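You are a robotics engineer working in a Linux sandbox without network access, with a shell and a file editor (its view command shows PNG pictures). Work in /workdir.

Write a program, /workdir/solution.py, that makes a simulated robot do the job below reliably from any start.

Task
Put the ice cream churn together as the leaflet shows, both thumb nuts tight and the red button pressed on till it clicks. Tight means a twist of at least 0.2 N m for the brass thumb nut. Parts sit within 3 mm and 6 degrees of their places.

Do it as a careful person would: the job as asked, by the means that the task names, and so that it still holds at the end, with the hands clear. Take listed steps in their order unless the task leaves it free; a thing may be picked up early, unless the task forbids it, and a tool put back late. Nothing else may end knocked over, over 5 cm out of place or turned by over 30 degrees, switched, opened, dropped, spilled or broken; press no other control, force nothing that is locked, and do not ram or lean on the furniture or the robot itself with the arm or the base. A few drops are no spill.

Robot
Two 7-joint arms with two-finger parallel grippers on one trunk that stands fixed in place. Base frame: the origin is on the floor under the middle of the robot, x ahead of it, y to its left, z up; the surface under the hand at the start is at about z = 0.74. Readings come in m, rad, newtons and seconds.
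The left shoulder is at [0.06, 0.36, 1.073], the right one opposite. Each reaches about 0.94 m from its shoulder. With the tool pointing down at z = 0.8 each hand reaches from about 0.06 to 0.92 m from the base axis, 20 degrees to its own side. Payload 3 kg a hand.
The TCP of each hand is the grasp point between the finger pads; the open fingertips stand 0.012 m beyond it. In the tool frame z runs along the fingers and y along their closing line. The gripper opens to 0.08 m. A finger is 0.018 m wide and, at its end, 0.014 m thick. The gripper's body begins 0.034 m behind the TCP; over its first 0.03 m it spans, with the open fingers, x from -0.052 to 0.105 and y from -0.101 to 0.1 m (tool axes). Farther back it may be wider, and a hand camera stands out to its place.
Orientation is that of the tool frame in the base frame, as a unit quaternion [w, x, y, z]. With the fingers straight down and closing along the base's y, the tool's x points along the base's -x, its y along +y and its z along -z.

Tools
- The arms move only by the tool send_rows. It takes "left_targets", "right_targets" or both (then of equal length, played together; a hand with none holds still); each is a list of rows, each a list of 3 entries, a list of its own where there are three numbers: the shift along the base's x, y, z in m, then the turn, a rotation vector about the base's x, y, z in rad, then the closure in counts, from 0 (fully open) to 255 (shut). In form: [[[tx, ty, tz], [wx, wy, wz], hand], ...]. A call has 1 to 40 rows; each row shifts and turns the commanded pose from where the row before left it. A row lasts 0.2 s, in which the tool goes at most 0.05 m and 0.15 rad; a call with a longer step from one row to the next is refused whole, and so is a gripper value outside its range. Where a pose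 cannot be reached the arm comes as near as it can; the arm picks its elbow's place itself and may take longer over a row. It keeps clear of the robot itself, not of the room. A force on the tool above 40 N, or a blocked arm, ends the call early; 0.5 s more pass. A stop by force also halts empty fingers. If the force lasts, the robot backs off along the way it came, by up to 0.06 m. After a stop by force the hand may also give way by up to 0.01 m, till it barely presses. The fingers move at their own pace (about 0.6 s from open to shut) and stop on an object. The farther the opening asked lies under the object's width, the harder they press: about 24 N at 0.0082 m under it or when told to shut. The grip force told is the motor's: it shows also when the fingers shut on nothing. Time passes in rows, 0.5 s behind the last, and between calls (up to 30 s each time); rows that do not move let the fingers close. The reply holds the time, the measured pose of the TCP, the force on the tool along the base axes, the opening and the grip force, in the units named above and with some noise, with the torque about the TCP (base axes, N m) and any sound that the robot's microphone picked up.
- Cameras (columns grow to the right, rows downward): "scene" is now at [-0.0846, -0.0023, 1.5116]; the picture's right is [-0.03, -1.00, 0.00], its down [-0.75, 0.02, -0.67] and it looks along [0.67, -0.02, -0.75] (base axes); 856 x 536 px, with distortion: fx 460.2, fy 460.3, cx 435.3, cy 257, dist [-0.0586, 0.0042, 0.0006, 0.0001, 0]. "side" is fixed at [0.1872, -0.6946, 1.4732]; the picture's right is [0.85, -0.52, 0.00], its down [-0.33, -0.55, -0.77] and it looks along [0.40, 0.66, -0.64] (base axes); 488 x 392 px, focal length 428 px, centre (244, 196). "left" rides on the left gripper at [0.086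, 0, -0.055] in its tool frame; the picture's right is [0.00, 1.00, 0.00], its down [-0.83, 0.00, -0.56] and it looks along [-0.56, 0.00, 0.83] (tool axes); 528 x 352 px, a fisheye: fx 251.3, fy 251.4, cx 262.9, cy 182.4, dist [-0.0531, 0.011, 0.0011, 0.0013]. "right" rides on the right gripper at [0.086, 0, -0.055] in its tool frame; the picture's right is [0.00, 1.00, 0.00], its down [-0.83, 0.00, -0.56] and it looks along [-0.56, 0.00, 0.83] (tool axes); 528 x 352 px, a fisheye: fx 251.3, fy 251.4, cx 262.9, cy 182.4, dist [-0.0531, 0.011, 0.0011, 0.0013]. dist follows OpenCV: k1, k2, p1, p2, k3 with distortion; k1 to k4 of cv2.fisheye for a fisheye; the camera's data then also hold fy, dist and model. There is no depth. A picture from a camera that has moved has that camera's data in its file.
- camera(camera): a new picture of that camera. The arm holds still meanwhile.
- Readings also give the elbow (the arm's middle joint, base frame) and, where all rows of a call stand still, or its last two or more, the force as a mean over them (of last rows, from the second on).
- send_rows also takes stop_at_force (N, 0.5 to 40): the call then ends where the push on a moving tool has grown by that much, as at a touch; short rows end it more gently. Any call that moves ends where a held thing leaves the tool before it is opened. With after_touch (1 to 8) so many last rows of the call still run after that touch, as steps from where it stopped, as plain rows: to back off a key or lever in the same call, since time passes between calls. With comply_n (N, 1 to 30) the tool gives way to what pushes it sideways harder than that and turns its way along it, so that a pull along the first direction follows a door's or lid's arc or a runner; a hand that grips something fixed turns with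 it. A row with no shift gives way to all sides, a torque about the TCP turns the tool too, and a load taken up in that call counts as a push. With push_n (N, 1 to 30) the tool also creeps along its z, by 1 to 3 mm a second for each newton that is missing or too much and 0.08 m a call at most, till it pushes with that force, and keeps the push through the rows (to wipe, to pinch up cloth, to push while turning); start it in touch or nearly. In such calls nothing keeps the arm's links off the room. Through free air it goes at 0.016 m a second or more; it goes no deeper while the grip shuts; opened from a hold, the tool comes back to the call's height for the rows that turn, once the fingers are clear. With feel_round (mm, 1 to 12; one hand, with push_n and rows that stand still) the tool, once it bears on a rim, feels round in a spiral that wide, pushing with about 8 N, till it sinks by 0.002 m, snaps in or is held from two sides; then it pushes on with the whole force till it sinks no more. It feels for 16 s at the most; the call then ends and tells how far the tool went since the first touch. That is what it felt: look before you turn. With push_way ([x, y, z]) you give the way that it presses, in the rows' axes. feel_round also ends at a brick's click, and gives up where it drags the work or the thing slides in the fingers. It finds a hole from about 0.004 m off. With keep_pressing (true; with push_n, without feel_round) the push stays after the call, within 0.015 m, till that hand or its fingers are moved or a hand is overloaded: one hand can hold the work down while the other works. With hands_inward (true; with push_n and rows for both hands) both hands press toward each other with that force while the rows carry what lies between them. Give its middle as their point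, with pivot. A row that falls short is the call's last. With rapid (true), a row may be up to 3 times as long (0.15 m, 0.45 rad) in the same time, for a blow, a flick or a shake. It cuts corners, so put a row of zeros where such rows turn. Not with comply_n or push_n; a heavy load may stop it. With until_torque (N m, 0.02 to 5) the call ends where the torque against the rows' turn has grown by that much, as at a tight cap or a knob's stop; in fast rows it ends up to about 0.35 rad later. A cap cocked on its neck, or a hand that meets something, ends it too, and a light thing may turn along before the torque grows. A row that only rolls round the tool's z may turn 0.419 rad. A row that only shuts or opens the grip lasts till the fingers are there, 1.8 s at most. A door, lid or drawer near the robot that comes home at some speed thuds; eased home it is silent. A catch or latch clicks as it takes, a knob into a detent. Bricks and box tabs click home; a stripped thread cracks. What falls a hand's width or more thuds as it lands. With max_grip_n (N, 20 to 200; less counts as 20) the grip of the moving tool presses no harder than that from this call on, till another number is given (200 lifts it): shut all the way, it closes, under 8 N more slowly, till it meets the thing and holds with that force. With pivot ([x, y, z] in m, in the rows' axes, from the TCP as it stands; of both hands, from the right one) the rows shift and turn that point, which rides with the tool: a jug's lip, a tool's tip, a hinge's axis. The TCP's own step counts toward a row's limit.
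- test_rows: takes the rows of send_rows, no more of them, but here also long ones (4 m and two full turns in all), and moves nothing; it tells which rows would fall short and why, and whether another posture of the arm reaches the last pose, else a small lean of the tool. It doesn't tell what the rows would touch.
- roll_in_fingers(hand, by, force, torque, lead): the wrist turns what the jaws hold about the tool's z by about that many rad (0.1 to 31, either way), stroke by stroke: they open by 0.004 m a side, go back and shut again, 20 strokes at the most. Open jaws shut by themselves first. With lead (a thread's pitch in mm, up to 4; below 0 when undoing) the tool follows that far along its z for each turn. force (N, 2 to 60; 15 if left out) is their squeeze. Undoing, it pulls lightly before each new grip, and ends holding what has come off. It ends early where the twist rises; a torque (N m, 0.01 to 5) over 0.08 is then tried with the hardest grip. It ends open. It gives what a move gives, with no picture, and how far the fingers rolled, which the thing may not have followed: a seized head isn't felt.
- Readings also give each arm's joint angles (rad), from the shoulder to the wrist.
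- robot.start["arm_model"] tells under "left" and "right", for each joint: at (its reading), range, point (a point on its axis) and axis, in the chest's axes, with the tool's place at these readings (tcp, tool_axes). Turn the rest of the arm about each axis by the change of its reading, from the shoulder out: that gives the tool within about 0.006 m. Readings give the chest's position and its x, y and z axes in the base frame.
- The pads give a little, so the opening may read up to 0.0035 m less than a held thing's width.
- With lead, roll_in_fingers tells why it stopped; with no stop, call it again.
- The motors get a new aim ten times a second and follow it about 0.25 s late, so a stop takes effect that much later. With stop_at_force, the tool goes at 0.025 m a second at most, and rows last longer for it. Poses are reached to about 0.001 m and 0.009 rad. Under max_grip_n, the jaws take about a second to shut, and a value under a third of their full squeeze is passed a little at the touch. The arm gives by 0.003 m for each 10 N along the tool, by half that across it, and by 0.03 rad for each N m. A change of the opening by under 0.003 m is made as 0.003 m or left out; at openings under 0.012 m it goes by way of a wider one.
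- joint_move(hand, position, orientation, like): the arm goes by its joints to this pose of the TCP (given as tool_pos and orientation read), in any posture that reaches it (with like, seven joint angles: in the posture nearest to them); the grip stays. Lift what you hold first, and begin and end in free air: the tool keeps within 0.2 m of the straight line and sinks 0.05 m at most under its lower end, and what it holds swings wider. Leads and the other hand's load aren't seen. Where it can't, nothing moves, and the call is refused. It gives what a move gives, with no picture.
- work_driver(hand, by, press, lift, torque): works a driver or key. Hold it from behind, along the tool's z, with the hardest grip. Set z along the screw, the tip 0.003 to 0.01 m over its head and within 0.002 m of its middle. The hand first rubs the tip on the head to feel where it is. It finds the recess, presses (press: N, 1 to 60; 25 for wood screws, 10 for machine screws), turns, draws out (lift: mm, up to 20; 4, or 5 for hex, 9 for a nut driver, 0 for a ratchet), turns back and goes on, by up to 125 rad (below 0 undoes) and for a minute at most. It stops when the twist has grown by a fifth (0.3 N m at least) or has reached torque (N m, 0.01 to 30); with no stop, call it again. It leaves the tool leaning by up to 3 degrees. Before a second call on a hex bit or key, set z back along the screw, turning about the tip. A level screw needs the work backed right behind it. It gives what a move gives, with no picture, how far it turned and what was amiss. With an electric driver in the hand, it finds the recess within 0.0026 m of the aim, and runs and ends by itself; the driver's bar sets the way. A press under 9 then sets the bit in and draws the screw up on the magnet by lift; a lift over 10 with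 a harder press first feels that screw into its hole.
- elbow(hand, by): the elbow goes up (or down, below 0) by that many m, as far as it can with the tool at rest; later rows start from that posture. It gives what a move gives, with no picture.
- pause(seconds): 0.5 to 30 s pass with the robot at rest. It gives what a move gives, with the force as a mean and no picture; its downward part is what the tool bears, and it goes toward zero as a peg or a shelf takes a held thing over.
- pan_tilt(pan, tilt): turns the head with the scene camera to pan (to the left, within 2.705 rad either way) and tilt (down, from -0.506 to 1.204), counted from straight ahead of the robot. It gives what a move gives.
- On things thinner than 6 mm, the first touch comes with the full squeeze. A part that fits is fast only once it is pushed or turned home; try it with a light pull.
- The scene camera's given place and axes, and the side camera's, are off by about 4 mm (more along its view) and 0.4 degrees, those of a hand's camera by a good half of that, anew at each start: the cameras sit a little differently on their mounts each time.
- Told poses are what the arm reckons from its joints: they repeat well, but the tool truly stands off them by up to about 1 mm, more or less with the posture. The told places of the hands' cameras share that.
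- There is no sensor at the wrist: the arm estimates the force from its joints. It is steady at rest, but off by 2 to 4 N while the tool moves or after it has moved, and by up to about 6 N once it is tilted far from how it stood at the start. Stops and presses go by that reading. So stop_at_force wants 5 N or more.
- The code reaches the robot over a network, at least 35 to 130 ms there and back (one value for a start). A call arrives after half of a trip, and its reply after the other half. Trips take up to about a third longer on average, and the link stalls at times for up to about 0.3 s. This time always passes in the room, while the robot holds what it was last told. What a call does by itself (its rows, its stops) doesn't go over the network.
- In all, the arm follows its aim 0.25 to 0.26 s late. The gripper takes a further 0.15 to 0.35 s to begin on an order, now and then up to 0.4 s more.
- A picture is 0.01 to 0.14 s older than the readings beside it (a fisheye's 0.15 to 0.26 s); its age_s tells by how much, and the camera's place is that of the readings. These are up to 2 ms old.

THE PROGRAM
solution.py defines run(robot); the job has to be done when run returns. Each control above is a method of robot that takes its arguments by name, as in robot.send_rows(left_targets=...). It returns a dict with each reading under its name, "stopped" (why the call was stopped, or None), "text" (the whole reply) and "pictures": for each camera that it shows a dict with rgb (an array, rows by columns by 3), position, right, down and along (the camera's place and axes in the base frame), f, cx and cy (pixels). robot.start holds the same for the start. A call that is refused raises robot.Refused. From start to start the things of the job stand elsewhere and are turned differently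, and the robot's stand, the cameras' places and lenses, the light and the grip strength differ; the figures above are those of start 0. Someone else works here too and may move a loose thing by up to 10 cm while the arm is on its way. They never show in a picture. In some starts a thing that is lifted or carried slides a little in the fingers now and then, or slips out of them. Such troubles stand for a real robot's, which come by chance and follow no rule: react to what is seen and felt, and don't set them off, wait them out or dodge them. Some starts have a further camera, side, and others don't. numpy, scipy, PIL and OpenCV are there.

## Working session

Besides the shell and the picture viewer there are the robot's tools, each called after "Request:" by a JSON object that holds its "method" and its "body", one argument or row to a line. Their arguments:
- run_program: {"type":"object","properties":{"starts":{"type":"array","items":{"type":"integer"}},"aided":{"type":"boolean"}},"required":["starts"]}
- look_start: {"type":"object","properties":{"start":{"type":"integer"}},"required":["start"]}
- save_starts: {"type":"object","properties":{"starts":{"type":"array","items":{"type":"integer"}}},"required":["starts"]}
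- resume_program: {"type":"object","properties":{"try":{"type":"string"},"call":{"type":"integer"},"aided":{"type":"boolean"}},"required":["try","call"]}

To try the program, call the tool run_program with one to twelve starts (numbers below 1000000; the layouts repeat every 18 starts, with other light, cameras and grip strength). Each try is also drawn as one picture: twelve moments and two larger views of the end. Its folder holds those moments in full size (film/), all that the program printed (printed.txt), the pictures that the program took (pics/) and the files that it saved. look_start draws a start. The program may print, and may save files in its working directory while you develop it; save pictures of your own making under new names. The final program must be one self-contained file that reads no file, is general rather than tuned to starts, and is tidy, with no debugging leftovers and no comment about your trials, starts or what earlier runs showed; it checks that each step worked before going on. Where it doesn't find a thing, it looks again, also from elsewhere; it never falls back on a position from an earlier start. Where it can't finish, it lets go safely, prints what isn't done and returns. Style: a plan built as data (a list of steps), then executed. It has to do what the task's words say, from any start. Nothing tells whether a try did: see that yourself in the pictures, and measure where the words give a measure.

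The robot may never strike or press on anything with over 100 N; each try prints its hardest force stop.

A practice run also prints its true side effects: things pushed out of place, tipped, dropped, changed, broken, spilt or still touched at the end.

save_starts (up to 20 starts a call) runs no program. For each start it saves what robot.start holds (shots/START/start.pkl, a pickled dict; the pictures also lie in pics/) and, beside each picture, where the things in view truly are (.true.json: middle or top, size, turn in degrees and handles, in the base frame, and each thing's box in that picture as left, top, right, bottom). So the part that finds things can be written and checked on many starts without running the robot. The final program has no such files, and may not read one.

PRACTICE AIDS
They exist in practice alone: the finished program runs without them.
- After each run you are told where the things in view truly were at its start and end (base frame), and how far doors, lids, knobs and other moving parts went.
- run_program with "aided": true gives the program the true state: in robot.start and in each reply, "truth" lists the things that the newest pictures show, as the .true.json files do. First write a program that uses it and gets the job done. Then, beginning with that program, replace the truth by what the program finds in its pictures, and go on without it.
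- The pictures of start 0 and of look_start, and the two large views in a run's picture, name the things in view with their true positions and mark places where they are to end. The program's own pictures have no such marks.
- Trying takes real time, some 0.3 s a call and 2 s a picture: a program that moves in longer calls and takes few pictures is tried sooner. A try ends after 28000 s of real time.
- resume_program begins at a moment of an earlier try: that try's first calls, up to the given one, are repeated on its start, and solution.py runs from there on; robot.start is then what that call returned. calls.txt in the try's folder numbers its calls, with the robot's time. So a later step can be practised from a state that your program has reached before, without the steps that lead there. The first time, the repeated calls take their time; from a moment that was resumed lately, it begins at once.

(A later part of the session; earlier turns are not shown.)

```bash
cd /workdir; cat src/e_bench.py
```

```text
# ---------------------------------------------------------------- the workbench: finding, taking and carrying things

CRUISE_Z = TABLE_Z + 0.21  # empty hands cross the table no lower than this


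@dataclass(eq=False)
class Thing:
    name: str
    kind: Kind
    frame: np.ndarray = None  # where it was last seen; None if that is unknown
    seat: np.ndarray = None   # its pose in the pail's frame, once it is put in
    fallen: bool = False      # whether it may lie otherwise than upright
    missed: list = field(default_factory=list)  # where a hand has looked for it in vain


@dataclass
class Transfer:
    cost: float
    arm: Arm
    grasp: np.ndarray  # the tool in the thing's frame
    goal: np.ndarray   # the thing in the base frame


def untwisted(frame, like, period):
    """The frame turned about its own z, as far as the thing's symmetry allows, to lie most like another."""
    relative = frame[:3, :3].T @ like[:3, :3]
    twist = np.arctan2(relative[1, 0] - relative[0, 1], relative[0, 0] + relative[1, 1])
    return frame @ pose(rotation=rot(z=twist - wrap(twist, period) if period else twist))


class Bench:
    def __init__(self, robot):
        self.robot = robot
        self.arms = [Arm(robot, "left"), Arm(robot, "right")]
        names = ("pail", "leaflet", "carton", "lid", "bridge", "can", "paddle", "crank", "nut", "nut", "button")
        self.things = [Thing(name, KINDS[name]) for name in names]
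        self.pail = self.things[0]
        self.table = []  # points at which parts were seen to stand

    def named(self, name):
        return [thing for thing in self.things if thing.name == name]

    def riders(self, thing):
        """The thing and all that moves with it."""
        return [other for other in self.things if other is thing or thing is self.pail and other.seat is not None]

    def place(self, thing, frame):
        for rider in self.riders(thing):
            rider.frame = frame if rider is thing or frame is None else frame @ rider.seat
        if thing.seat is not None:
            thing.seat = inv(self.pail.frame) @ frame

    def bodies(self, *but):
        return [(t.kind.shape, t.frame) for t in self.things if t.frame is not None and t not in but]

    def cloud(self, thing):
        """Points on everything that does not move with this thing."""
        clouds = [apply(frame, shape.cloud) for shape, frame in self.bodies(*self.riders(thing))]
        return np.vstack([np.zeros((1, 3)), *clouds])

    # -- finding

    def spot(self, view, thing, near=None, within=0.0, to_beat=0.0):
        """Searches one picture for a thing, all over the table or near a point."""
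        def allowed(point, margin):
            if near is not None:
                return apart(point, near) < within + margin
            if not thing.kind.holds:
                return 0.75 - margin < point[0] < 1.3 + margin and abs(point[1]) < 0.7 + margin
            return 0.25 - margin < point[0] < 1.03 + margin and abs(point[1]) < 0.68 + margin and \
                all(apart(point, place) > 0.02 - margin for place in thing.missed)

        kind, obstacles = thing.kind, cKDTree(self.cloud(thing))
        distance = 1.35 * (view.eye[2] - TABLE_Z) if near is None else np.linalg.norm(view.eye - near)
        others = self.bodies(*self.riders(thing))
        for quality, frame in detect(view, kind, kind.rests(thing.fallen), others, allowed, distance):
            crowded = np.mean(obstacles.query(apply(frame, kind.shape.cloud))[0] < 5 * MM) > 0.15
            if quality > max(kind.sure, to_beat) and not crowded:
                self.place(thing, frame if thing.frame is None else untwisted(frame, thing.frame, kind.period))
                self.table += [frame[:2, 3]] if kind.holds else []
                return True
        return False

    def survey(self):
        """Looks over the whole table from the head, with the arms out of the way."""
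        for arm in self.arms:
            self.park(arm)
        self.robot.pan_tilt(pan=0.05, tilt=0.8)
        view = View(self.robot.camera(camera="scene")["pictures"]["scene"])
        for thing in self.things:
            if thing.frame is None and thing.seat is None:
                self.spot(view, thing)

    def lookouts(self):
        """Poses from which a hand's camera sees the table from other sides."""
        middle = self.pail.frame[:3, 3] if self.pail.frame is not None else np.array([0.62, 0, 0])
        for ahead, aside, yaw in ((0.05, 0.17, 1.3), (0.0, 0.36, 0.6), (-0.2, 0.1, 0.0), (-0.2, 0.45, 0.0),
                                  (0.1, 0.3, 2.6)):
            for arm in self.arms:
                tool = pose((middle[0] + ahead, middle[1] + aside * arm.side, 1.05), rot(z=-yaw * arm.side) @ DOWN)
                yield arm, arm.drawn_in(tool, 0.04)

    def find(self, things):
        """Makes sure that the places of these things are known."""
        def missing():
            return [thing for thing in things if thing.frame is None]

        if missing():
            self.survey()
        for arm, tool in self.lookouts():
            if missing():
                self.travel(arm, tool)
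                view = arm.look()
                for thing in missing():
                    self.spot(view, thing)
        for thing in missing():
            thing.missed.clear()
            raise Mishap(f"the {thing.name} is nowhere to be seen")

    def refine(self, view, thing):
        """Measures a thing in a close picture, and searches around if it isn't where it was. Gives how far it is."""
        kind, before = thing.kind, thing.frame
        frame, quality = fit([view], kind.shape, before, self.bodies(thing))
        self.place(thing, untwisted(frame, before, kind.period))
        near = apply(before, kind.shape.centre)
        if quality < kind.sure + 0.2 and not self.spot(view, thing, near, 0.04, quality) and quality < kind.sure:
            if not self.spot(view, thing, near, 0.14):
                self.place(thing, None)
                thing.missed.append(before[:3, 3])
                raise Mishap(f"the {thing.name} is not where it was")
        return apart(thing.frame, before)

    def inspect(self, thing):
        """Takes a close picture of the place where a thing is believed to be."""
        middle = np.append(apply(thing.frame, thing.kind.shape.centre)[:2], TABLE_Z + 0.25)
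        choices = [(arm, arm.drawn_in(pose(middle, rot(z=yaw) @ DOWN), 0.03))
                   for arm in self.arms for yaw in np.radians(range(0, 360, 30))]
        arm, tool = min(choices, key=lambda c: c[0].strain(c[1]) + 10 * apart(c[1], middle) + apart(c[1], c[0].aim))
        self.travel(arm, at_height(tool, self.headroom(arm, [tool], 0.02)[0]))
        return arm.look()

    # -- moving among the things

    def park(self, arm):
        if np.linalg.norm((arm.tool - arm.home)[:3, 3]) > 0.02:
            arm.follow(self.route(arm, arm.home), 0.048)

    def make_way_for(self, arm):
        self.park(self.arms[arm is self.arms[0]])

    def travel(self, arm, goal):
        self.make_way_for(arm)
        arm.follow(self.route(arm, goal), 0.025 if arm.thing else 0.048)
        if not arm.thing:
            arm.open(FULLY_OPEN)

    def headroom(self, arm, path, margin):
        """For each pose, the least height from which the hand and its load are clear of everything."""
        points = self.cloud(arm.thing)
        obstacles, opening = cKDTree(points), arm.read("opening") if arm.thing else FULLY_OPEN
        load = apply(arm.hold, arm.thing.kind.shape.cloud[::2]) if arm.thing else np.zeros((1, 3))

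        def clear(tool):
            carried = apply(tool, load)
            return min(hand_over_table(tool, opening), carried[:, 2].min() - TABLE_Z) >= margin and \
                obstacles.query(carried, distance_upper_bound=margin)[0].min() >= margin and \
                arm.clearance(tool, opening, points) >= margin

        lifts = np.arange(0, 0.4, 0.008)
        return np.array([tool[2, 3] + next((lift for lift in lifts if clear(shifted(tool, lift * UP))), lifts[-1])
                         for tool in path])

    def route(self, arm, goal):
        """Straight up, across and down. A load goes no higher than it has to."""
        path = [arm.aim, *arm.between(arm.aim, goal, 0.015 if arm.thing else 0.04, 0.13)]
        if arm.thing:
            path = [at_height(tool, min(arm.aim[2, 3], goal[2, 3])) for tool in path]
        elif apart(arm.aim, goal) > 0.03:
            path = [at_height(tool, max(tool[2, 3], CRUISE_Z)) for tool in path]
        heights = np.pad(self.headroom(arm, path, 0.012 if arm.thing else 0.02), 1, "edge")
        heights = np.max([heights[:-2], heights[1:-1], heights[2:]], axis=0)
        heights = np.minimum(np.maximum.accumulate(heights), np.maximum.accumulate(heights[::-1])[::-1])
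        return [*map(at_height, path, heights), goal]

    # -- choosing a grasp

    def awkwardness(self, arm, tool, opening, points, margin):
        """The cost of bringing the hand straight down to a pose; infinite if it would touch something."""
        cost = max(arm.strain(tool), arm.strain(at_height(tool, max(tool[2, 3] + 0.1, CRUISE_Z))))
        if cost == np.inf or hand_over_table(tool, opening) < MM:
            return np.inf
        room = FAR
        for lift in (0, 0.03, 0.06, 0.09):
            room = min(room, arm.clearance(shifted(tool, lift * UP), opening, points))
            if room < margin:
                return np.inf
        return cost + 2 * (1 - room / FAR) ** 2

    def transfers(self, thing, start, goals, grasps, opening, margin):
        """All ways for one hand to bring a thing from start to one of the goals, the easiest first."""
        points, found = self.cloud(thing), []
        for arm in self.arms:
            costs = {}
            for grasp in grasps:
                taking = self.awkwardness(arm, start @ grasp, thing.kind.gape, points, 5 * MM)
                for goal in goals if taking < np.inf else ():
                    tool = goal @ grasp
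                    key = tuple(np.round(tool, 3).ravel())
                    if key not in costs:
                        costs[key] = self.awkwardness(arm, tool, opening, points, margin)
                    if costs[key] < np.inf:
                        turn = arm.lean_and_yaw(tool)[1] - arm.lean_and_yaw(start @ grasp)[1]
                        found.append(Transfer(taking + costs[key] + 0.1 * abs(turn), arm, grasp, goal))
        return sorted(found, key=lambda transfer: transfer.cost)

    def first_reachable(self, thing, transfers):
        for transfer in transfers[:3] + transfers[3::len(transfers) // 8 + 1]:
            self.make_way_for(transfer.arm)
            ends = [thing.frame @ transfer.grasp, transfer.goal @ transfer.grasp]
            over = [shifted(tool, 0.1 * UP) for tool in ends]
            if transfer.arm.can_follow([over[0], ends[0], *over, ends[1]]):
                return transfer
        return None

    # -- taking and letting go

    def take(self, thing, arm, grasp):
        kind, hover = thing.kind, thing.frame @ grasp
        hover = at_height(hover, self.headroom(arm, [shifted(hover, 0.04 * UP)], 0.02)[0])
        self.travel(arm, hover)
        self.refine(arm.look(), thing)
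        tool = thing.frame @ grasp
        if apart(tool, hover) > 0.03 or np.linalg.norm(rotvec(inv(tool) @ hover)) > 0.4 or \
                self.awkwardness(arm, tool, kind.gape, self.cloud(thing), 2 * MM) == np.inf:
            raise Mishap(f"the {thing.name} is not where it was")
        arm.open(kind.gape)
        arm.follow([at_height(tool, hover[2, 3]), shifted(tool, 0.025 * UP)], 0.02)
        if self.refine(arm.look(), thing) > 5 * MM:
            raise Mishap(f"the {thing.name} has moved")
        arm.settle(thing.frame @ grasp, 0.8 * MM)
        arm.open(0)
        arm.thing, arm.hold = thing, inv(arm.tool) @ thing.frame
        arm.send(arm.still(1))
        frame, _ = fit([arm.look()], kind.shape, thing.frame, self.bodies(thing), slack_of((3, 3, 0.5), (0.3, 0.3, 5)))
        arm.hold = inv(arm.tool) @ untwisted(frame, thing.frame, kind.period)

    def check_hold(self, arm, view):
        """Measures how the thing sits in the fingers, since it may have slid."""
        thing, tool = arm.thing, arm.tool
        slack = slack_of((4, 0.4, 4), (1, 8, 5))
        frame, _ = fit([view], thing.kind.shape, tool @ arm.hold, self.bodies(thing), slack, tool, (10, 6, 4, 2.5, 1.5))
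        thing.frame = untwisted(frame, tool @ arm.hold, thing.kind.period)
        arm.hold = inv(tool) @ thing.frame

    def let_go(self, arm, opening):
        thing, arm.thing = arm.thing, None
        self.place(thing, arm.tool @ arm.hold)
        arm.open(opening)

    def free_places(self, thing, towards):
        """For each spot of the table with room for a thing, its upright poses there; the handiest spot first."""
        grid = np.mgrid[0.3:0.85:0.025, -0.5:0.55:0.025].reshape(2, -1).T
        grid = grid[Delaunay(self.table).find_simplex(grid) >= 0]
        points = self.cloud(thing)
        footprints = cKDTree(points[:, :2])
        room = footprints.query(grid)[0]
        elbow_room = cKDTree(points[points[:, 2] > TABLE_Z + 0.04, :2]).query(grid)[0]
        way = np.linalg.norm(grid - thing.frame[:2, 3], axis=1) + np.linalg.norm(grid - towards[:2], axis=1)
        order = np.argsort(way + 4 * np.maximum(0.08 - room, 0) + 3 * np.maximum(0.14 - elbow_room, 0))
        for spot in grid[order][room[order] > 0.04]:
            places = [pose((*spot, TABLE_Z), rot(z=yaw_of(thing.frame) + k * np.pi / 4)) for k in range(8)]
            places = [p for p in places if footprints.query(apply(p, thing.kind.shape.cloud)[:, :2])[0].min() > 0.025]
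            if places:
                yield places

    def set_down(self, arm, goal):
        """Stands the thing in the fingers on the table."""
        thing = arm.thing
        self.travel(arm, shifted(goal, 0.015 * UP) @ inv(arm.hold))
        self.check_hold(arm, arm.look())
        arm.follow([shifted(goal, 5 * MM * UP) @ inv(arm.hold)], 0.01)
        arm.lower(arm.tool[2, 3] - 6 * MM)
        self.let_go(arm, thing.kind.gape)
        self.place(thing, goal)
        thing.fallen = False
        arm.rise(0.03)
```

```bash
cd /workdir; cat src/f_job.py; cat dev/debug.py; cat dev/build.sh
```

```text
# ---------------------------------------------------------------- the job

ANY_TURN = tuple(range(0, 360, 15))
THREAD_LEAD = 1.0 * MM / (2 * np.pi)  # per radian
TIGHT = 0.25  # N m


@dataclass
class Step:
    part: str
    onto: str            # the part that guides it
    seat: tuple          # where it ends, in the pail's frame (mm)
    entry: float         # the height at which it begins to engage (mm)
    rest: float          # the height down to which the fingers bring it (mm)
    turns: tuple = ANY_TURN  # its possible turns in the pail's frame (degrees)
    spins: tuple = None  # the grasps that suit, if not all
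    gap: float = 12      # by how much the fingers open to let it go (mm)
    wiggle: float = 0    # the turn to try where it does not go on at once (degrees)
    fasten: object = None
    thing: Thing = None  # the part that this step has put on

    def seats(self, pail):
        return [pail @ pose(np.r_[self.seat[:2], self.rest] * MM, rot(z=np.radians(turn))) for turn in self.turns]


class Job(Bench):
    # -- getting a part into a hand that reaches its seat

    def direct(self, step, thing, start):
        return self.transfers(thing, start, step.seats(self.pail.frame), thing.kind.grasps(spins=step.spins),
                              (thing.kind.width + step.gap) * MM, 0.3 * MM)

    def in_reach(self, frame, spare):
        return [arm for arm in self.arms if arm.forearm(pose((*frame[:2, 3], CRUISE_Z + 0.05), DOWN))[1] > spare]

    def relay(self, step, thing):
        """Sets a part down where a hand that reaches its seat can take it. Tells whether there was a way."""
        points, seat = self.cloud(thing), step.seats(self.pail.frame)[0]
        grasps = [grasp for grasp in thing.kind.grasps((0, -15, 15, -30, 30)) if any(
            self.awkwardness(arm, thing.frame @ grasp, thing.kind.gape, points, 5 * MM) < np.inf for arm in self.arms)]
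        takers = {arm for arm in self.arms for grasp in grasps if arm.strain(thing.frame @ grasp) < np.inf}
        placers = set(self.in_reach(seat, 0.008))
        spots = (places for places in self.free_places(thing, seat[:3, 3])
                 if all(arms & set(self.in_reach(places[0], 0.03)) for arms in (takers, placers)))
        for places in itertools.islice(spots, 0, 24, 3):
            transfers = self.transfers(thing, thing.frame, places, grasps, thing.kind.gape, 8 * MM)
            best = [next((t for t in transfers if t.goal is place), None) for place in places]
            onward = [(t, self.direct(step, thing, t.goal)) for t in best if t and (thing.kind.period or t is transfers[0])]
            ranked = sorted(((t.cost + then[0].cost, t) for t, then in onward if then), key=lambda pair: pair[0])
            transfer = self.first_reachable(thing, [t for _, t in ranked])
            if transfer:
                self.take(thing, transfer.arm, transfer.grasp)
                self.set_down(transfer.arm, transfer.goal)
                return True
        return False

    def slide_pail(self, step, thing):
        """Slides the pail by an ear, no farther than it takes to reach the seat and to get at the part."""
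        pail, obstacles = self.pail, cKDTree(self.cloud(self.pail))

        def moved(x, y, turn):
            return pose(pail.frame[:3, 3] + (x, y, 0), rot(z=turn) @ pail.frame[:3, :3])

        def suits(move):
            goal = moved(*move)
            return apart(goal, thing.frame) > 0.16 and self.in_reach(goal, 0.025) and \
                self.in_reach(step.seats(goal)[0], 0.02) and \
                all(obstacles.query(apply(moved(*move * share), PAIL.cloud[::5]))[0].min() > 0.015
                    for share in (1, 0.7, 0.4))

        moves = np.mgrid[-0.15:0.05:0.015, -0.15:0.151:0.015, -0.9:0.91:0.45].reshape(3, -1).T
        efforts = np.linalg.norm(moves * (1, 1, 0.1), axis=1)
        for move in itertools.islice(filter(suits, moves[np.argsort(efforts)][np.sort(efforts) > 0.02]), 30):
            transfer = self.first_reachable(pail, self.transfers(
                pail, pail.frame, [moved(*move)], pail.kind.grasps(), pail.kind.gape, 5 * MM))
            if transfer:
                path = [moved(*move * share) for share in np.linspace(0, 1, 13)[1:]]
                self.take(pail, transfer.arm, transfer.grasp)
                transfer.arm.follow([at_height(frame @ transfer.grasp, transfer.arm.aim[2, 3]) for frame in path], 0.01)
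                self.let_go(transfer.arm, pail.kind.gape)
                self.refine(self.inspect(pail), pail)
                return True
        return False

    def fetch(self, step):
        """Takes the step's part; gives the arm and the part's goal in the pail's frame."""
        loose = [thing for thing in self.named(step.part) if thing.seat is None]
        self.find([self.pail, *loose])
        seat = step.seats(self.pail.frame)[0][:3, 3]
        opposite = 2 * self.pail.frame[:3, 3] - seat
        thing = min(loose, key=lambda t: apart(t.frame, seat) - apart(t.frame, opposite))
        for _ in range(4):
            transfer = self.first_reachable(thing, self.direct(step, thing, thing.frame))
            if transfer:
                self.take(thing, transfer.arm, transfer.grasp)
                return transfer.arm, inv(self.pail.frame) @ transfer.goal
            if not self.relay(step, thing) and not self.slide_pail(step, thing):
                break
        raise Mishap(f"no hand can bring the {thing.name} to the pail")

    # -- putting it on

    def measure(self, view, thing, slack):
        frame, quality = fit([view], thing.kind.shape, thing.frame, self.bodies(thing), slack)
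        return untwisted(frame, thing.frame, thing.kind.period), quality

    def check_churn(self, view, guide):
        """Measures the pail and the part on it that guides the next one; gives by how much the pail has moved."""
        moved = self.refine(view, self.pail)
        self.place(self.pail, self.measure(view, self.pail, slack_of((3, 3, 1), (0.02, 0.02, 3)))[0])
        if guide is not self.pail:
            frame, quality = self.measure(view, guide, slack_of((2, 2, 0.2), (0.05, 0.05, 3)))
            if quality > 0.5:
                self.place(guide, frame)
        return moved

    def line_up(self, step, arm, goal):
        """Holds the part exactly over the place where it begins to engage; gives the tool's height at the goal."""
        guide = self.named(step.onto)[0]

        def tool_at(height):
            play = np.zeros(3) if guide is self.pail else guide.seat[:3, 3] * (1, 1, 0)
            part = self.pail.frame @ at_height(shifted(goal, play), height * MM)
            return pose(part[:3, 3], rot(z=yaw_of(part))) @ inv(arm.hold)

        for _ in range(3):
            self.travel(arm, tool_at(step.entry + 14))
            view = arm.look()
            self.check_hold(arm, view)
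            if self.check_churn(view, guide) < 0.01:
                break
        if arm.clearance(tool_at(step.rest), arm.read("opening"), self.cloud(arm.thing)) <= 0:
            raise Mishap(f"the {step.part} has slid too far in the fingers")
        arm.follow([tool_at(step.entry + 8)], 0.01)
        view = arm.look()
        self.check_hold(arm, view)
        self.check_churn(view, guide)
        arm.settle(tool_at(step.entry + 2.5), lever=arm.thing.kind.shape.radius if step.wiggle else 0)
        return tool_at(step.rest)[2, 3]

    def insert(self, step, arm, height):
        """Lowers the part to a height. Where it bears too soon, it is lifted a little and tried close by."""
        nearby = [(0, 0, turn) for turn in (1, -1) if step.wiggle]
        nearby += [(*spot, 0) for spot in np.vstack([ring(0.9, 0, 6), ring(1.9, 0, 10)])]
        nearby += [(0, 0, turn) for turn in (2, -2, 3, -3) if step.wiggle]
        floor = height - (2 * MM if step.rest == step.seat[2] or step.fasten else 0)
        stuck = np.inf
        while arm.lower(floor) + floor > height + 2.5 * MM:
            if arm.tool[2, 3] < stuck - 2.5 * MM:
                stuck, base, tries = arm.tool[2, 3], arm.aim @ arm.hold, iter(nearby)
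            x, y, turn = next(tries, (None,) * 3)
            if x is None:
                return False
            tool = base @ pose((x * MM, y * MM, 0), rot(z=np.radians(turn * step.wiggle))) @ inv(arm.hold)
            arm.follow([at_height(frame, stuck + 2.5 * MM) for frame in (arm.aim, tool)])
        return True

    def confirm(self, step, view):
        """Checks in a picture that the step's part sits in its place."""
        thing = step.thing
        self.check_churn(view, self.pail)
        frame, quality = self.measure(view, thing, slack_of((1.5, 1.5, 3), (1, 1, 4)))
        print("SEATED", thing.name, (inv(self.pail.frame) @ frame)[:3, 3] * 1000, round(quality, 2))

    def screw_down(self, step, arm):
        """Runs a nut down its stud, stroke by stroke, and then twists it tight."""
        nut, opening = step.thing, (step.thing.kind.width + step.gap) * MM
        left = (step.rest - step.seat[2]) * MM / THREAD_LEAD

        def regrip(wound):
            arm.open(opening)
            self.check_churn(arm.look(), self.pail)
            tool = pose(apply(self.pail.frame, np.add(step.seat, (0, 0, 16.5)) * MM + max(left, 0) * THREAD_LEAD * UP), DOWN)
            tool = pose(tool[:3, 3], rot(z=wound - arm.lean_and_yaw(tool)[2]) @ DOWN)
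            arm.roll(wound - arm.lean_and_yaw(arm.aim)[2], 0.4)
            arm.settle(tool, MM)
            arm.open(0)
            if abs(arm.read("opening") - nut.kind.width * MM) > 2 * MM:
                raise Mishap("the nut is not on its stud")

        while left > 4:
            regrip(2.2)
            stroke = min(left - 3, 4.4)
            arm.roll(-stroke, 0.14, THREAD_LEAD)
            left -= stroke
        regrip(2.2)
        twists = []
        while sum(twist >= TIGHT for twist in twists) < 2:
            if left < -12:
                raise Mishap("the nut does not get tight")
            if arm.lean_and_yaw(arm.aim)[2] < -2:
                regrip(2.2)
            arm.open(0)
            arm.roll(-0.2, 0.05, THREAD_LEAD * (left > 0))
            left -= 0.2
            loaded = arm.read("torque")[2]
            arm.open(opening)
            twists.append(loaded - arm.read("torque")[2])
            print("TWIST", round(left, 1), round(twists[-1], 2))

    def click_on(self, step, arm):
        raise SystemExit

    def do(self, step):
        if step.thing is None:
            arm, goal = self.fetch(step)
            if not any(self.insert(step, arm, self.line_up(step, arm, goal)) for _ in range(2)):
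                raise Mishap(f"the {step.part} does not go on")
            step.thing = arm.thing
            self.let_go(arm, (step.thing.kind.width + step.gap) * MM)
            step.thing.seat = at_height(goal, step.seat[2] * MM)
            self.place(self.pail, self.pail.frame)
        if step.fasten:
            step.fasten(self, step, arm)
        arm.rise(0.05)
        arm.open(FULLY_OPEN)
        self.confirm(step, arm.look())

    def recover(self, mishap):
        for arm in self.arms:
            if arm.thing:
                raise SystemExit
        if isinstance(mishap, Slip):
            thing = mishap.thing
            self.place(thing, at_height(thing.frame, TABLE_Z))
            self.refine(self.inspect(thing), thing)


def make_plan():
    nut = dict(part="nut", onto="pail", entry=150, rest=140, gap=10, fasten=Job.screw_down)
    return [
        Step("can", "pail", (0, 0, 12), entry=24, rest=12, gap=6),
        Step("paddle", "can", (0, 0, 16), entry=100, rest=16, turns=(0, 90, 180, 270), gap=20),
        Step("lid", "can", (0, 0, 93.5), entry=179, rest=121.5),
        Step("bridge", "pail", (0, 0, 126), entry=179, rest=126, turns=(0, 180), spins=(90, 270), wiggle=0.6),
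        Step(seat=(STUD_X, 0, 134), **nut),
        Step(seat=(-STUD_X, 0, 134), **nut),
        Step("crank", "bridge", (0, 0, 152), entry=179, rest=152, turns=(90, 270), spins=(0,), wiggle=4),
        Step("button", "crank", (0, 0, 168), entry=179, rest=174, fasten=Job.click_on),
    ]


def run(robot):
    job = Job(robot)
    job.find([thing for thing in job.things if thing.kind.holds])
    job.refine(job.inspect(job.pail), job.pail)
    for step in make_plan():
        last = None
        for _ in range(6):
            try:
                job.recover(last)
                job.do(step)
                break
            except Mishap as mishap:
                print(f"{step.part}: {mishap}")
                last = mishap
        else:
            return

# ======== development logging
import time as _time, traceback as _tb, pickle as _pk, re as _re, sys as _sys
np.set_printoptions(precision=2, suppress=True, linewidth=200)
cv2.setNumThreads(1)
_log = open('log.txt', 'w'); _print = print
def L(*a): _print(*a, file=_log, flush=True)
def print(*a): L('PRINT', *a)
_SN = {id(k.shape): n for n, k in KINDS.items()}
_TN = {'wooden churn pail':'pail','churn can':'can','churn paddle':'paddle','blue can lid':'lid','red churn bridge':'bridge','churn crank':'crank','brass thumb nut':'nut','red crank button':'button'}
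def _ps(T): return f"({T[0,3]*1e3:.1f},{T[1,3]*1e3:.1f},{T[2,3]*1e3-740:.1f}) yaw {np.degrees(yaw_of(T)):.1f} tilt {np.degrees(tilt_of(T)):.1f}"
class _Robot:
    def __init__(s, r): s.r = r; s.start = r.start; s.Refused = r.Refused; s.n = 0; s.seen = set(); s.job = None
    def __getattr__(s, name):
        def call(**k):
            _dump(s)
            r = getattr(s.r, name)(**k); s.n += 1
            h = k.get('hand') or ('left' if 'left_targets' in k else 'right' if 'right_targets' in k else None)
            o = {a: (len(b) if 'targets' in a else b) for a, b in k.items()}
            who = [f.name for f in _tb.extract_stack()[:-1] if f.filename.endswith('solution.py') and f.name not in ('run','send','follow','call','w','<lambda>','<genexpr>')][-3:]
            t = f"#{s.n} {name.replace('send_rows','')} {'>'.join(who)} {str(o).replace('_targets','').replace(chr(39),'')}"
            if h and h + '_tool_pos' in r:
                p = np.array(r[h + '_tool_pos']) * 1e3
                t += f" t={r['clock']} ({p[0]:.1f},{p[1]:.1f},{p[2]-740:.1f}) F{r[h+'_force']} Tz{r[h+'_torque'][2]} o={r[h+'_opening']*1e3:.1f} g={r[h+'_grip_force']} q7={','.join('%.1f'%a for a in r[h+'_joint angles'])}"
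            ex = [l for l in r['text'].split('\n') if not _re.match(r'(left|right)(_| joints)|chest|head|clock|taken|stops so far', l)]
            L(t.replace(', ', ','), ' | '.join(ex).replace("the force on the tool changed by as much as was asked; the commanded pose now lies on the row's line, as far along as the tool got", 'touch'))
            if name == 'camera':
                _pk.dump(r['pictures'][k['camera']], open(f'v{s.n:03d}.pk', 'wb'))
            for x in r.get('truth', []):
                key = (x['name'], *x['centre'], x['yaw'], x['tilt'])
                if x['name'] in _TN and key not in s.seen:
                    s.seen.add(key); L(f"      TRUE {_TN[x['name']]} ({x['centre'][0]*1e3:.0f},{x['centre'][1]*1e3:.0f}) z {x['foot_top_z'][0]*1e3-740:.0f}..{x['foot_top_z'][1]*1e3-740:.0f} yaw {x['yaw']} tilt {x['tilt']}")
            return r
        return call
_states = open('states.pk', 'wb')
def _dump(s):
    j = s.job
    if j is None: return
    plain = lambda o: {k: v for k, v in vars(o).items() if k not in ('robot', 'reply', 'kind', 'thing', 'arms', 'things', 'pail', 'views')}
    _pk.dump((s.n, plain(j), [plain(t) for t in j.things], [(plain(a), j.things.index(a.thing) if a.thing else None) for a in j.arms]), _states); _states.flush()
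def restore(robot, run, n):
    import glob
    f = open(glob.glob(f'/workdir/runs/*{run}')[0] + '/states.pk', 'rb')
    while True:
        x = _pk.load(f)
        if x[0] == n: break
    robot.n = n
    if 'left_tool_pos' not in robot.start: robot.start = robot.pause(seconds=.5)
    robot.start = dict(robot.start, arm_model=_pk.load(open('/workdir/shots/0/start.pkl', 'rb'))['arm_model'])
    j = Job(robot); vars(j).update(x[1])
    for t, d in zip(j.things, x[2]): vars(t).update(d)
    for a, (d, k) in zip(j.arms, x[3]): vars(a).update(d); a.thing = None if k is None else j.things[k]
    return j
_init = Job.__init__
def _i(s, robot): _init(s, robot); robot.job = s
Job.__init__ = _i
_fit = fit
def fit(views, shape, frame, others=(), slack=STANDING, axes=None, reaches=(6, 4, 2.5, 1.5)):
    F, q = _fit(views, shape, frame, others, slack, axes, reaches)
    who = _sys._getframe(1).f_code.co_name
    if who != 'detect':
        A = np.eye(3) if axes is None else axes[:3, :3].T; piv = frame[:3, 3] if axes is None else axes[:3, 3]
        L(f"    fit {who} {_SN.get(id(shape))} q={q:.2f} {_ps(F)} d={A@(apply(F@inv(frame),piv)-piv)*1e3} r={A@np.degrees(rotvec(F@inv(frame)))}")
        v = views[-1]; _pk.dump((_R.n, who, _SN.get(id(shape)), frame, F, q, v.frame, [(_SN.get(id(a)), b) for a, b in others], [b for a, b in v.screens], slack, axes), _fits); _fits.flush()
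    return F, q
_fits = open('fits.pk', 'wb')
_detect = detect
def detect(view, kind, *a):
    t = _time.process_time(); r = _detect(view, kind, *a)
    L(f"    detect {_SN.get(id(kind.shape))} {_time.process_time()-t:.1f}s", '; '.join(f'{q:.2f} {_ps(F)}' for q, F in r[:3])); return r
_cal = Arm.calibrate
def _c(view, fingers):
    C = _cal(view, fingers); L('    calib', C[:3, 3] * 1e3, np.degrees(rotvec(C))); return C
Arm.calibrate = staticmethod(_c)
_run = run
def run(robot):
    global _R
    _R = _Robot(robot)
    try: _run(_R)
    except BaseException: L(_tb.format_exc())
    _dump(_R); L('END cpu', _time.process_time())
#!/bin/bash
# build.sh [debug [extra.py]]
cd /workdir; cat src/*.py > solution.py
[ -n "$1" ] && cat $2 dev/debug.py >> solution.py
python3 -c "import ast;ast.parse(open('/workdir/solution.py').read())"; wc -l solution.py
```

```bash
cd /workdir; cat dev/sm.py dev/lg.py dev/ov.py dev/lib.py dev/ed.py dev/x_nut.py; dev/build.sh debug
```

```text
# sm.py NNN : one-line summaries of a batch
import sys,glob,re
for d in sorted(glob.glob(f'/workdir/runs/{sys.argv[1]}_*'),key=lambda d:int(d.split('start')[1])):
    out=[];n=0;pecks=0;tw=[]
    for l in open(d+'/log.txt'):
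        m=re.match(r'#(\d+)',l); n=int(m[1]) if m else n
        if re.search(r'insert \{',l): pecks+=1
        if re.search(r'set_down>rise',l): out.append('relay')
        if re.search(r'slide_pail \{',l): out.append(f'SLIDE@{n}')
        if 'joint_move' in l: out.append('jm')
        if 'heard' in l: out.append(re.search(r'heard: ([^|\n]*)',l)[1].strip())
        if l.startswith('PRINT TWIST'): tw.append(l.split()[2:]); continue
        if l.startswith('PRINT SEATED'):
            v=re.findall(r'-?\d+\.?\d*(?:e[-+]\d+)?',l); out.append(l.split()[2][:3]+(f' p{pecks}' if pecks else '')+(' '+','.join('%.1f'%float(x) for x in v[:3])+' q'+v[-1][1:] if len(sys.argv)>2 else '')+(f' T@{tw[-1][0]}:'+','.join(t[1].replace('0.','.') for t in tw if abs(float(t[1]))>.07) if tw else '')); pecks=0; tw=[]
        elif l.startswith('PRINT'): out.append(f'!{n} '+l[6:].strip().replace('the ','')+(f' p{pecks}' if pecks else '')); pecks=0
        elif re.match(r'\S*(Error|Exit|Refused|Mishap)',l): out.append(f'!!{n} '+l.strip()[:150]+(f' p{pecks}' if pecks else ''))
        elif l.startswith('END'): out.append('cpu%d'%float(l.split()[-1]))
    print(d.split('start')[1]+':','; '.join(out))
# lg.py run from to [skip-regex]
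import sys,re,glob
f=glob.glob(f'/workdir/runs/*{sys.argv[1]}/log.txt')[0]; a,b=int(sys.argv[2]),int(sys.argv[3]); skip=sys.argv[4] if len(sys.argv)>4 else 'ZZZZ'
n=0; out=[]
for l in open(f):
    m=re.match(r'#(\d+)',l); n=int(m[1]) if m else n
    if not a<=n<=b or re.search(' camera |>park|every row is in|'+skip,l): continue
    l=re.sub(r' q7=\S+| t=\S+|the commanded pose is now the measured one|\((left|right) hand\)','',l.strip()); l=re.sub(' +',' ',l)
    if not m: l=f' {n} '+l
    if '>settle' in l:
        k=len(out)
        while k and 'TRUE' in out[k-1]: k-=1
        if k and '>settle' in out[k-1]: out=out[:k-1]
    out.append(l[:420])
print('\n'.join(out))
# ov.py cols run:n[:x0:y0:x1:y1:scale][r] ...   overlay of the last fit made on picture n (r: raw)
exec(open('/workdir/dev/lib.py').read())
ims=[]
for a in sys.argv[2:]:
    raw=a.endswith('r'); r,n,*b=a.rstrip('r').split(':'); b=list(map(int,b))
    F=[f for f in fits_of(r) if f['n']==int(n)]
    if F and not raw: f=F[-1]; v=view_of(f); B=[(shape_named(f['name']),f['after'])]+others_of(f)
    else: v=View(pickle.load(open(f'{rundir(r)}/v{int(n):03d}.pk','rb'))); B=[]
    im=draw(v,B,b[:4] if len(b)>1 else None,b[-1] if b else 1); cv2.putText(im,r[-2:]+':'+n,(3,15),0,.5,(0,255,255),1); ims.append(im)
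tile(ims,int(sys.argv[1]))
import sys,glob,pickle,os
for f in sorted(glob.glob('/workdir/src/*.py')): exec(open(f).read())
np.set_printoptions(precision=2, suppress=True, linewidth=200)
def ps(T): return f"({T[0,3]*1e3:.1f},{T[1,3]*1e3:.1f},{T[2,3]*1e3-740:.1f}) yaw {np.degrees(yaw_of(T)):.1f} tilt {np.degrees(tilt_of(T)):.1f}"
def rundir(r): return glob.glob(f'/workdir/runs/*{r}')[0]
def shape_named(n): return KINDS[n].shape if n in KINDS else globals().get(n or '')
def fits_of(r):
    f=open(rundir(r)+'/fits.pk','rb'); out=[]
    while True:
        try: x=pickle.load(f)
        except EOFError: return out
        out.append(dict(zip('n who name before after q cam others screens slack axes'.split(),x),run=r))
def view_of(f):
    v=View(pickle.load(open(f"{rundir(f['run'])}/v{f['n']:03d}.pk",'rb'))); v.frame=f['cam']
    v.screens=list(zip([*FINGERS.values(),PALM],f['screens'])); return v
def others_of(f): return [(shape_named(n),T) for n,T in f['others'] if n]
def draw(v,bodies,box=None,sc=2,fingers=True,gam=.75):
    x0,y0,x1,y1=box or (0,0,*v.size)
    im=cv2.resize(np.pad(v.rgb,((200,200),(200,200),(0,0)))[y0+200:y1+200,x0+200:x1+200],None,fx=sc,fy=sc,interpolation=cv2.INTER_CUBIC).clip(0,255)
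    im=(255*(im/255)**gam).astype(np.uint8)[...,::-1].copy()
    cols=[(0,255,0),(0,255,255),(255,255,0),(255,0,255),(0,128,255),(255,255,255)]
    scr=v.screens
    for k,(s,T) in enumerate(bodies+(scr[:2] if fingers else [])):
        v.screens=[b for b in scr if b[1] is not T]
        e=outline(v,s,T,[b for b in bodies if b[1] is not T])
        for p in e.pixels: cv2.circle(im,tuple(np.rint(((p-(x0,y0)+.5)*sc-.5)*16).astype(int).tolist()),int(8+2*sc),cols[k%6],-1,cv2.LINE_AA,4)
    v.screens=scr
    return im
def tile(ims,cols,out='/workdir/view/a.png'):
    H=max(i.shape[0] for i in ims);W=max(i.shape[1] for i in ims)
    ims=[np.pad(i,((0,H-i.shape[0]),(0,W-i.shape[1]),(0,0))) for i in ims]
    while len(ims)%cols: ims.append(ims[0]*0)
    cv2.imwrite(out,np.vstack([np.hstack(ims[i:i+cols]) for i in range(0,len(ims),cols)]))
def sub(p,a,b):
    p=f'/workdir/src/{p}.py' if '/' not in p else p
    s=open(p).read(); assert a in s,(p,a); open(p,'w').write(s.replace(a,b))
def cut(p,a,b,new):
    p=f'/workdir/src/{p}.py' if '/' not in p else p
    s=open(p).read(); i=s.index(a); j=s.index(b,i+1) if b else len(s); open(p,'w').write(s[:i]+new+s[j:])

def run(robot):
    job = restore(robot, '011_start1', 144)
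    arm = job.arms[1]; arm.thing=None; arm.aim=arm.tool; arm.closure=125
    raw = robot.r
    def tq(tag):
        a=arm.read('torque')[2]
        T=[]
        arm.open(.036); z=arm.read('torque')[2]; arm.open(0)
        print(tag,np.array([a]+T)-z, z, np.degrees(yaw_of(arm.tool)).round(1))
    arm.send([[[0,0,.00015],[0,0,.4],125]]*13)
    arm.open(0)
    arm.send([[[0,0,-.04*MM],[0,0,-.25],255]]*12); tq('3rad')
    for k in range(3):
        arm.send([[[0,0,0],[0,0,-.05],255]]*5); tq('k%d'%k)
    for k in range(3):
        arm.send([[[0,0,0],[0,0,-.1],255]]*2); tq('f%d'%k)
    for t in (.2,.3,.4,.5):
        arm.send([[[0,0,0],[0,0,-.03],255]]*10, until_torque=t); tq('u%.1f'%t)
    # drag the pail by the nut, straight away from its middle, and weigh the pull
    d=unit((arm.tool-job.pail.frame)[:3,3]*(1,1,0))
    for sg in (1,-1,1):
        arm.send([[(sg*d*.003).tolist(),[0,0,0],255]]*4); f=np.array(arm.read('force')); arm.open(.036); print('drag',f-arm.read('force')); arm.open(0)
    arm.send([[[0,0,.002],[0,0,0],255]]*2); f=np.array(arm.read('force')); arm.open(.036); print('lift',f-arm.read('force'))
1376 solution.py
```

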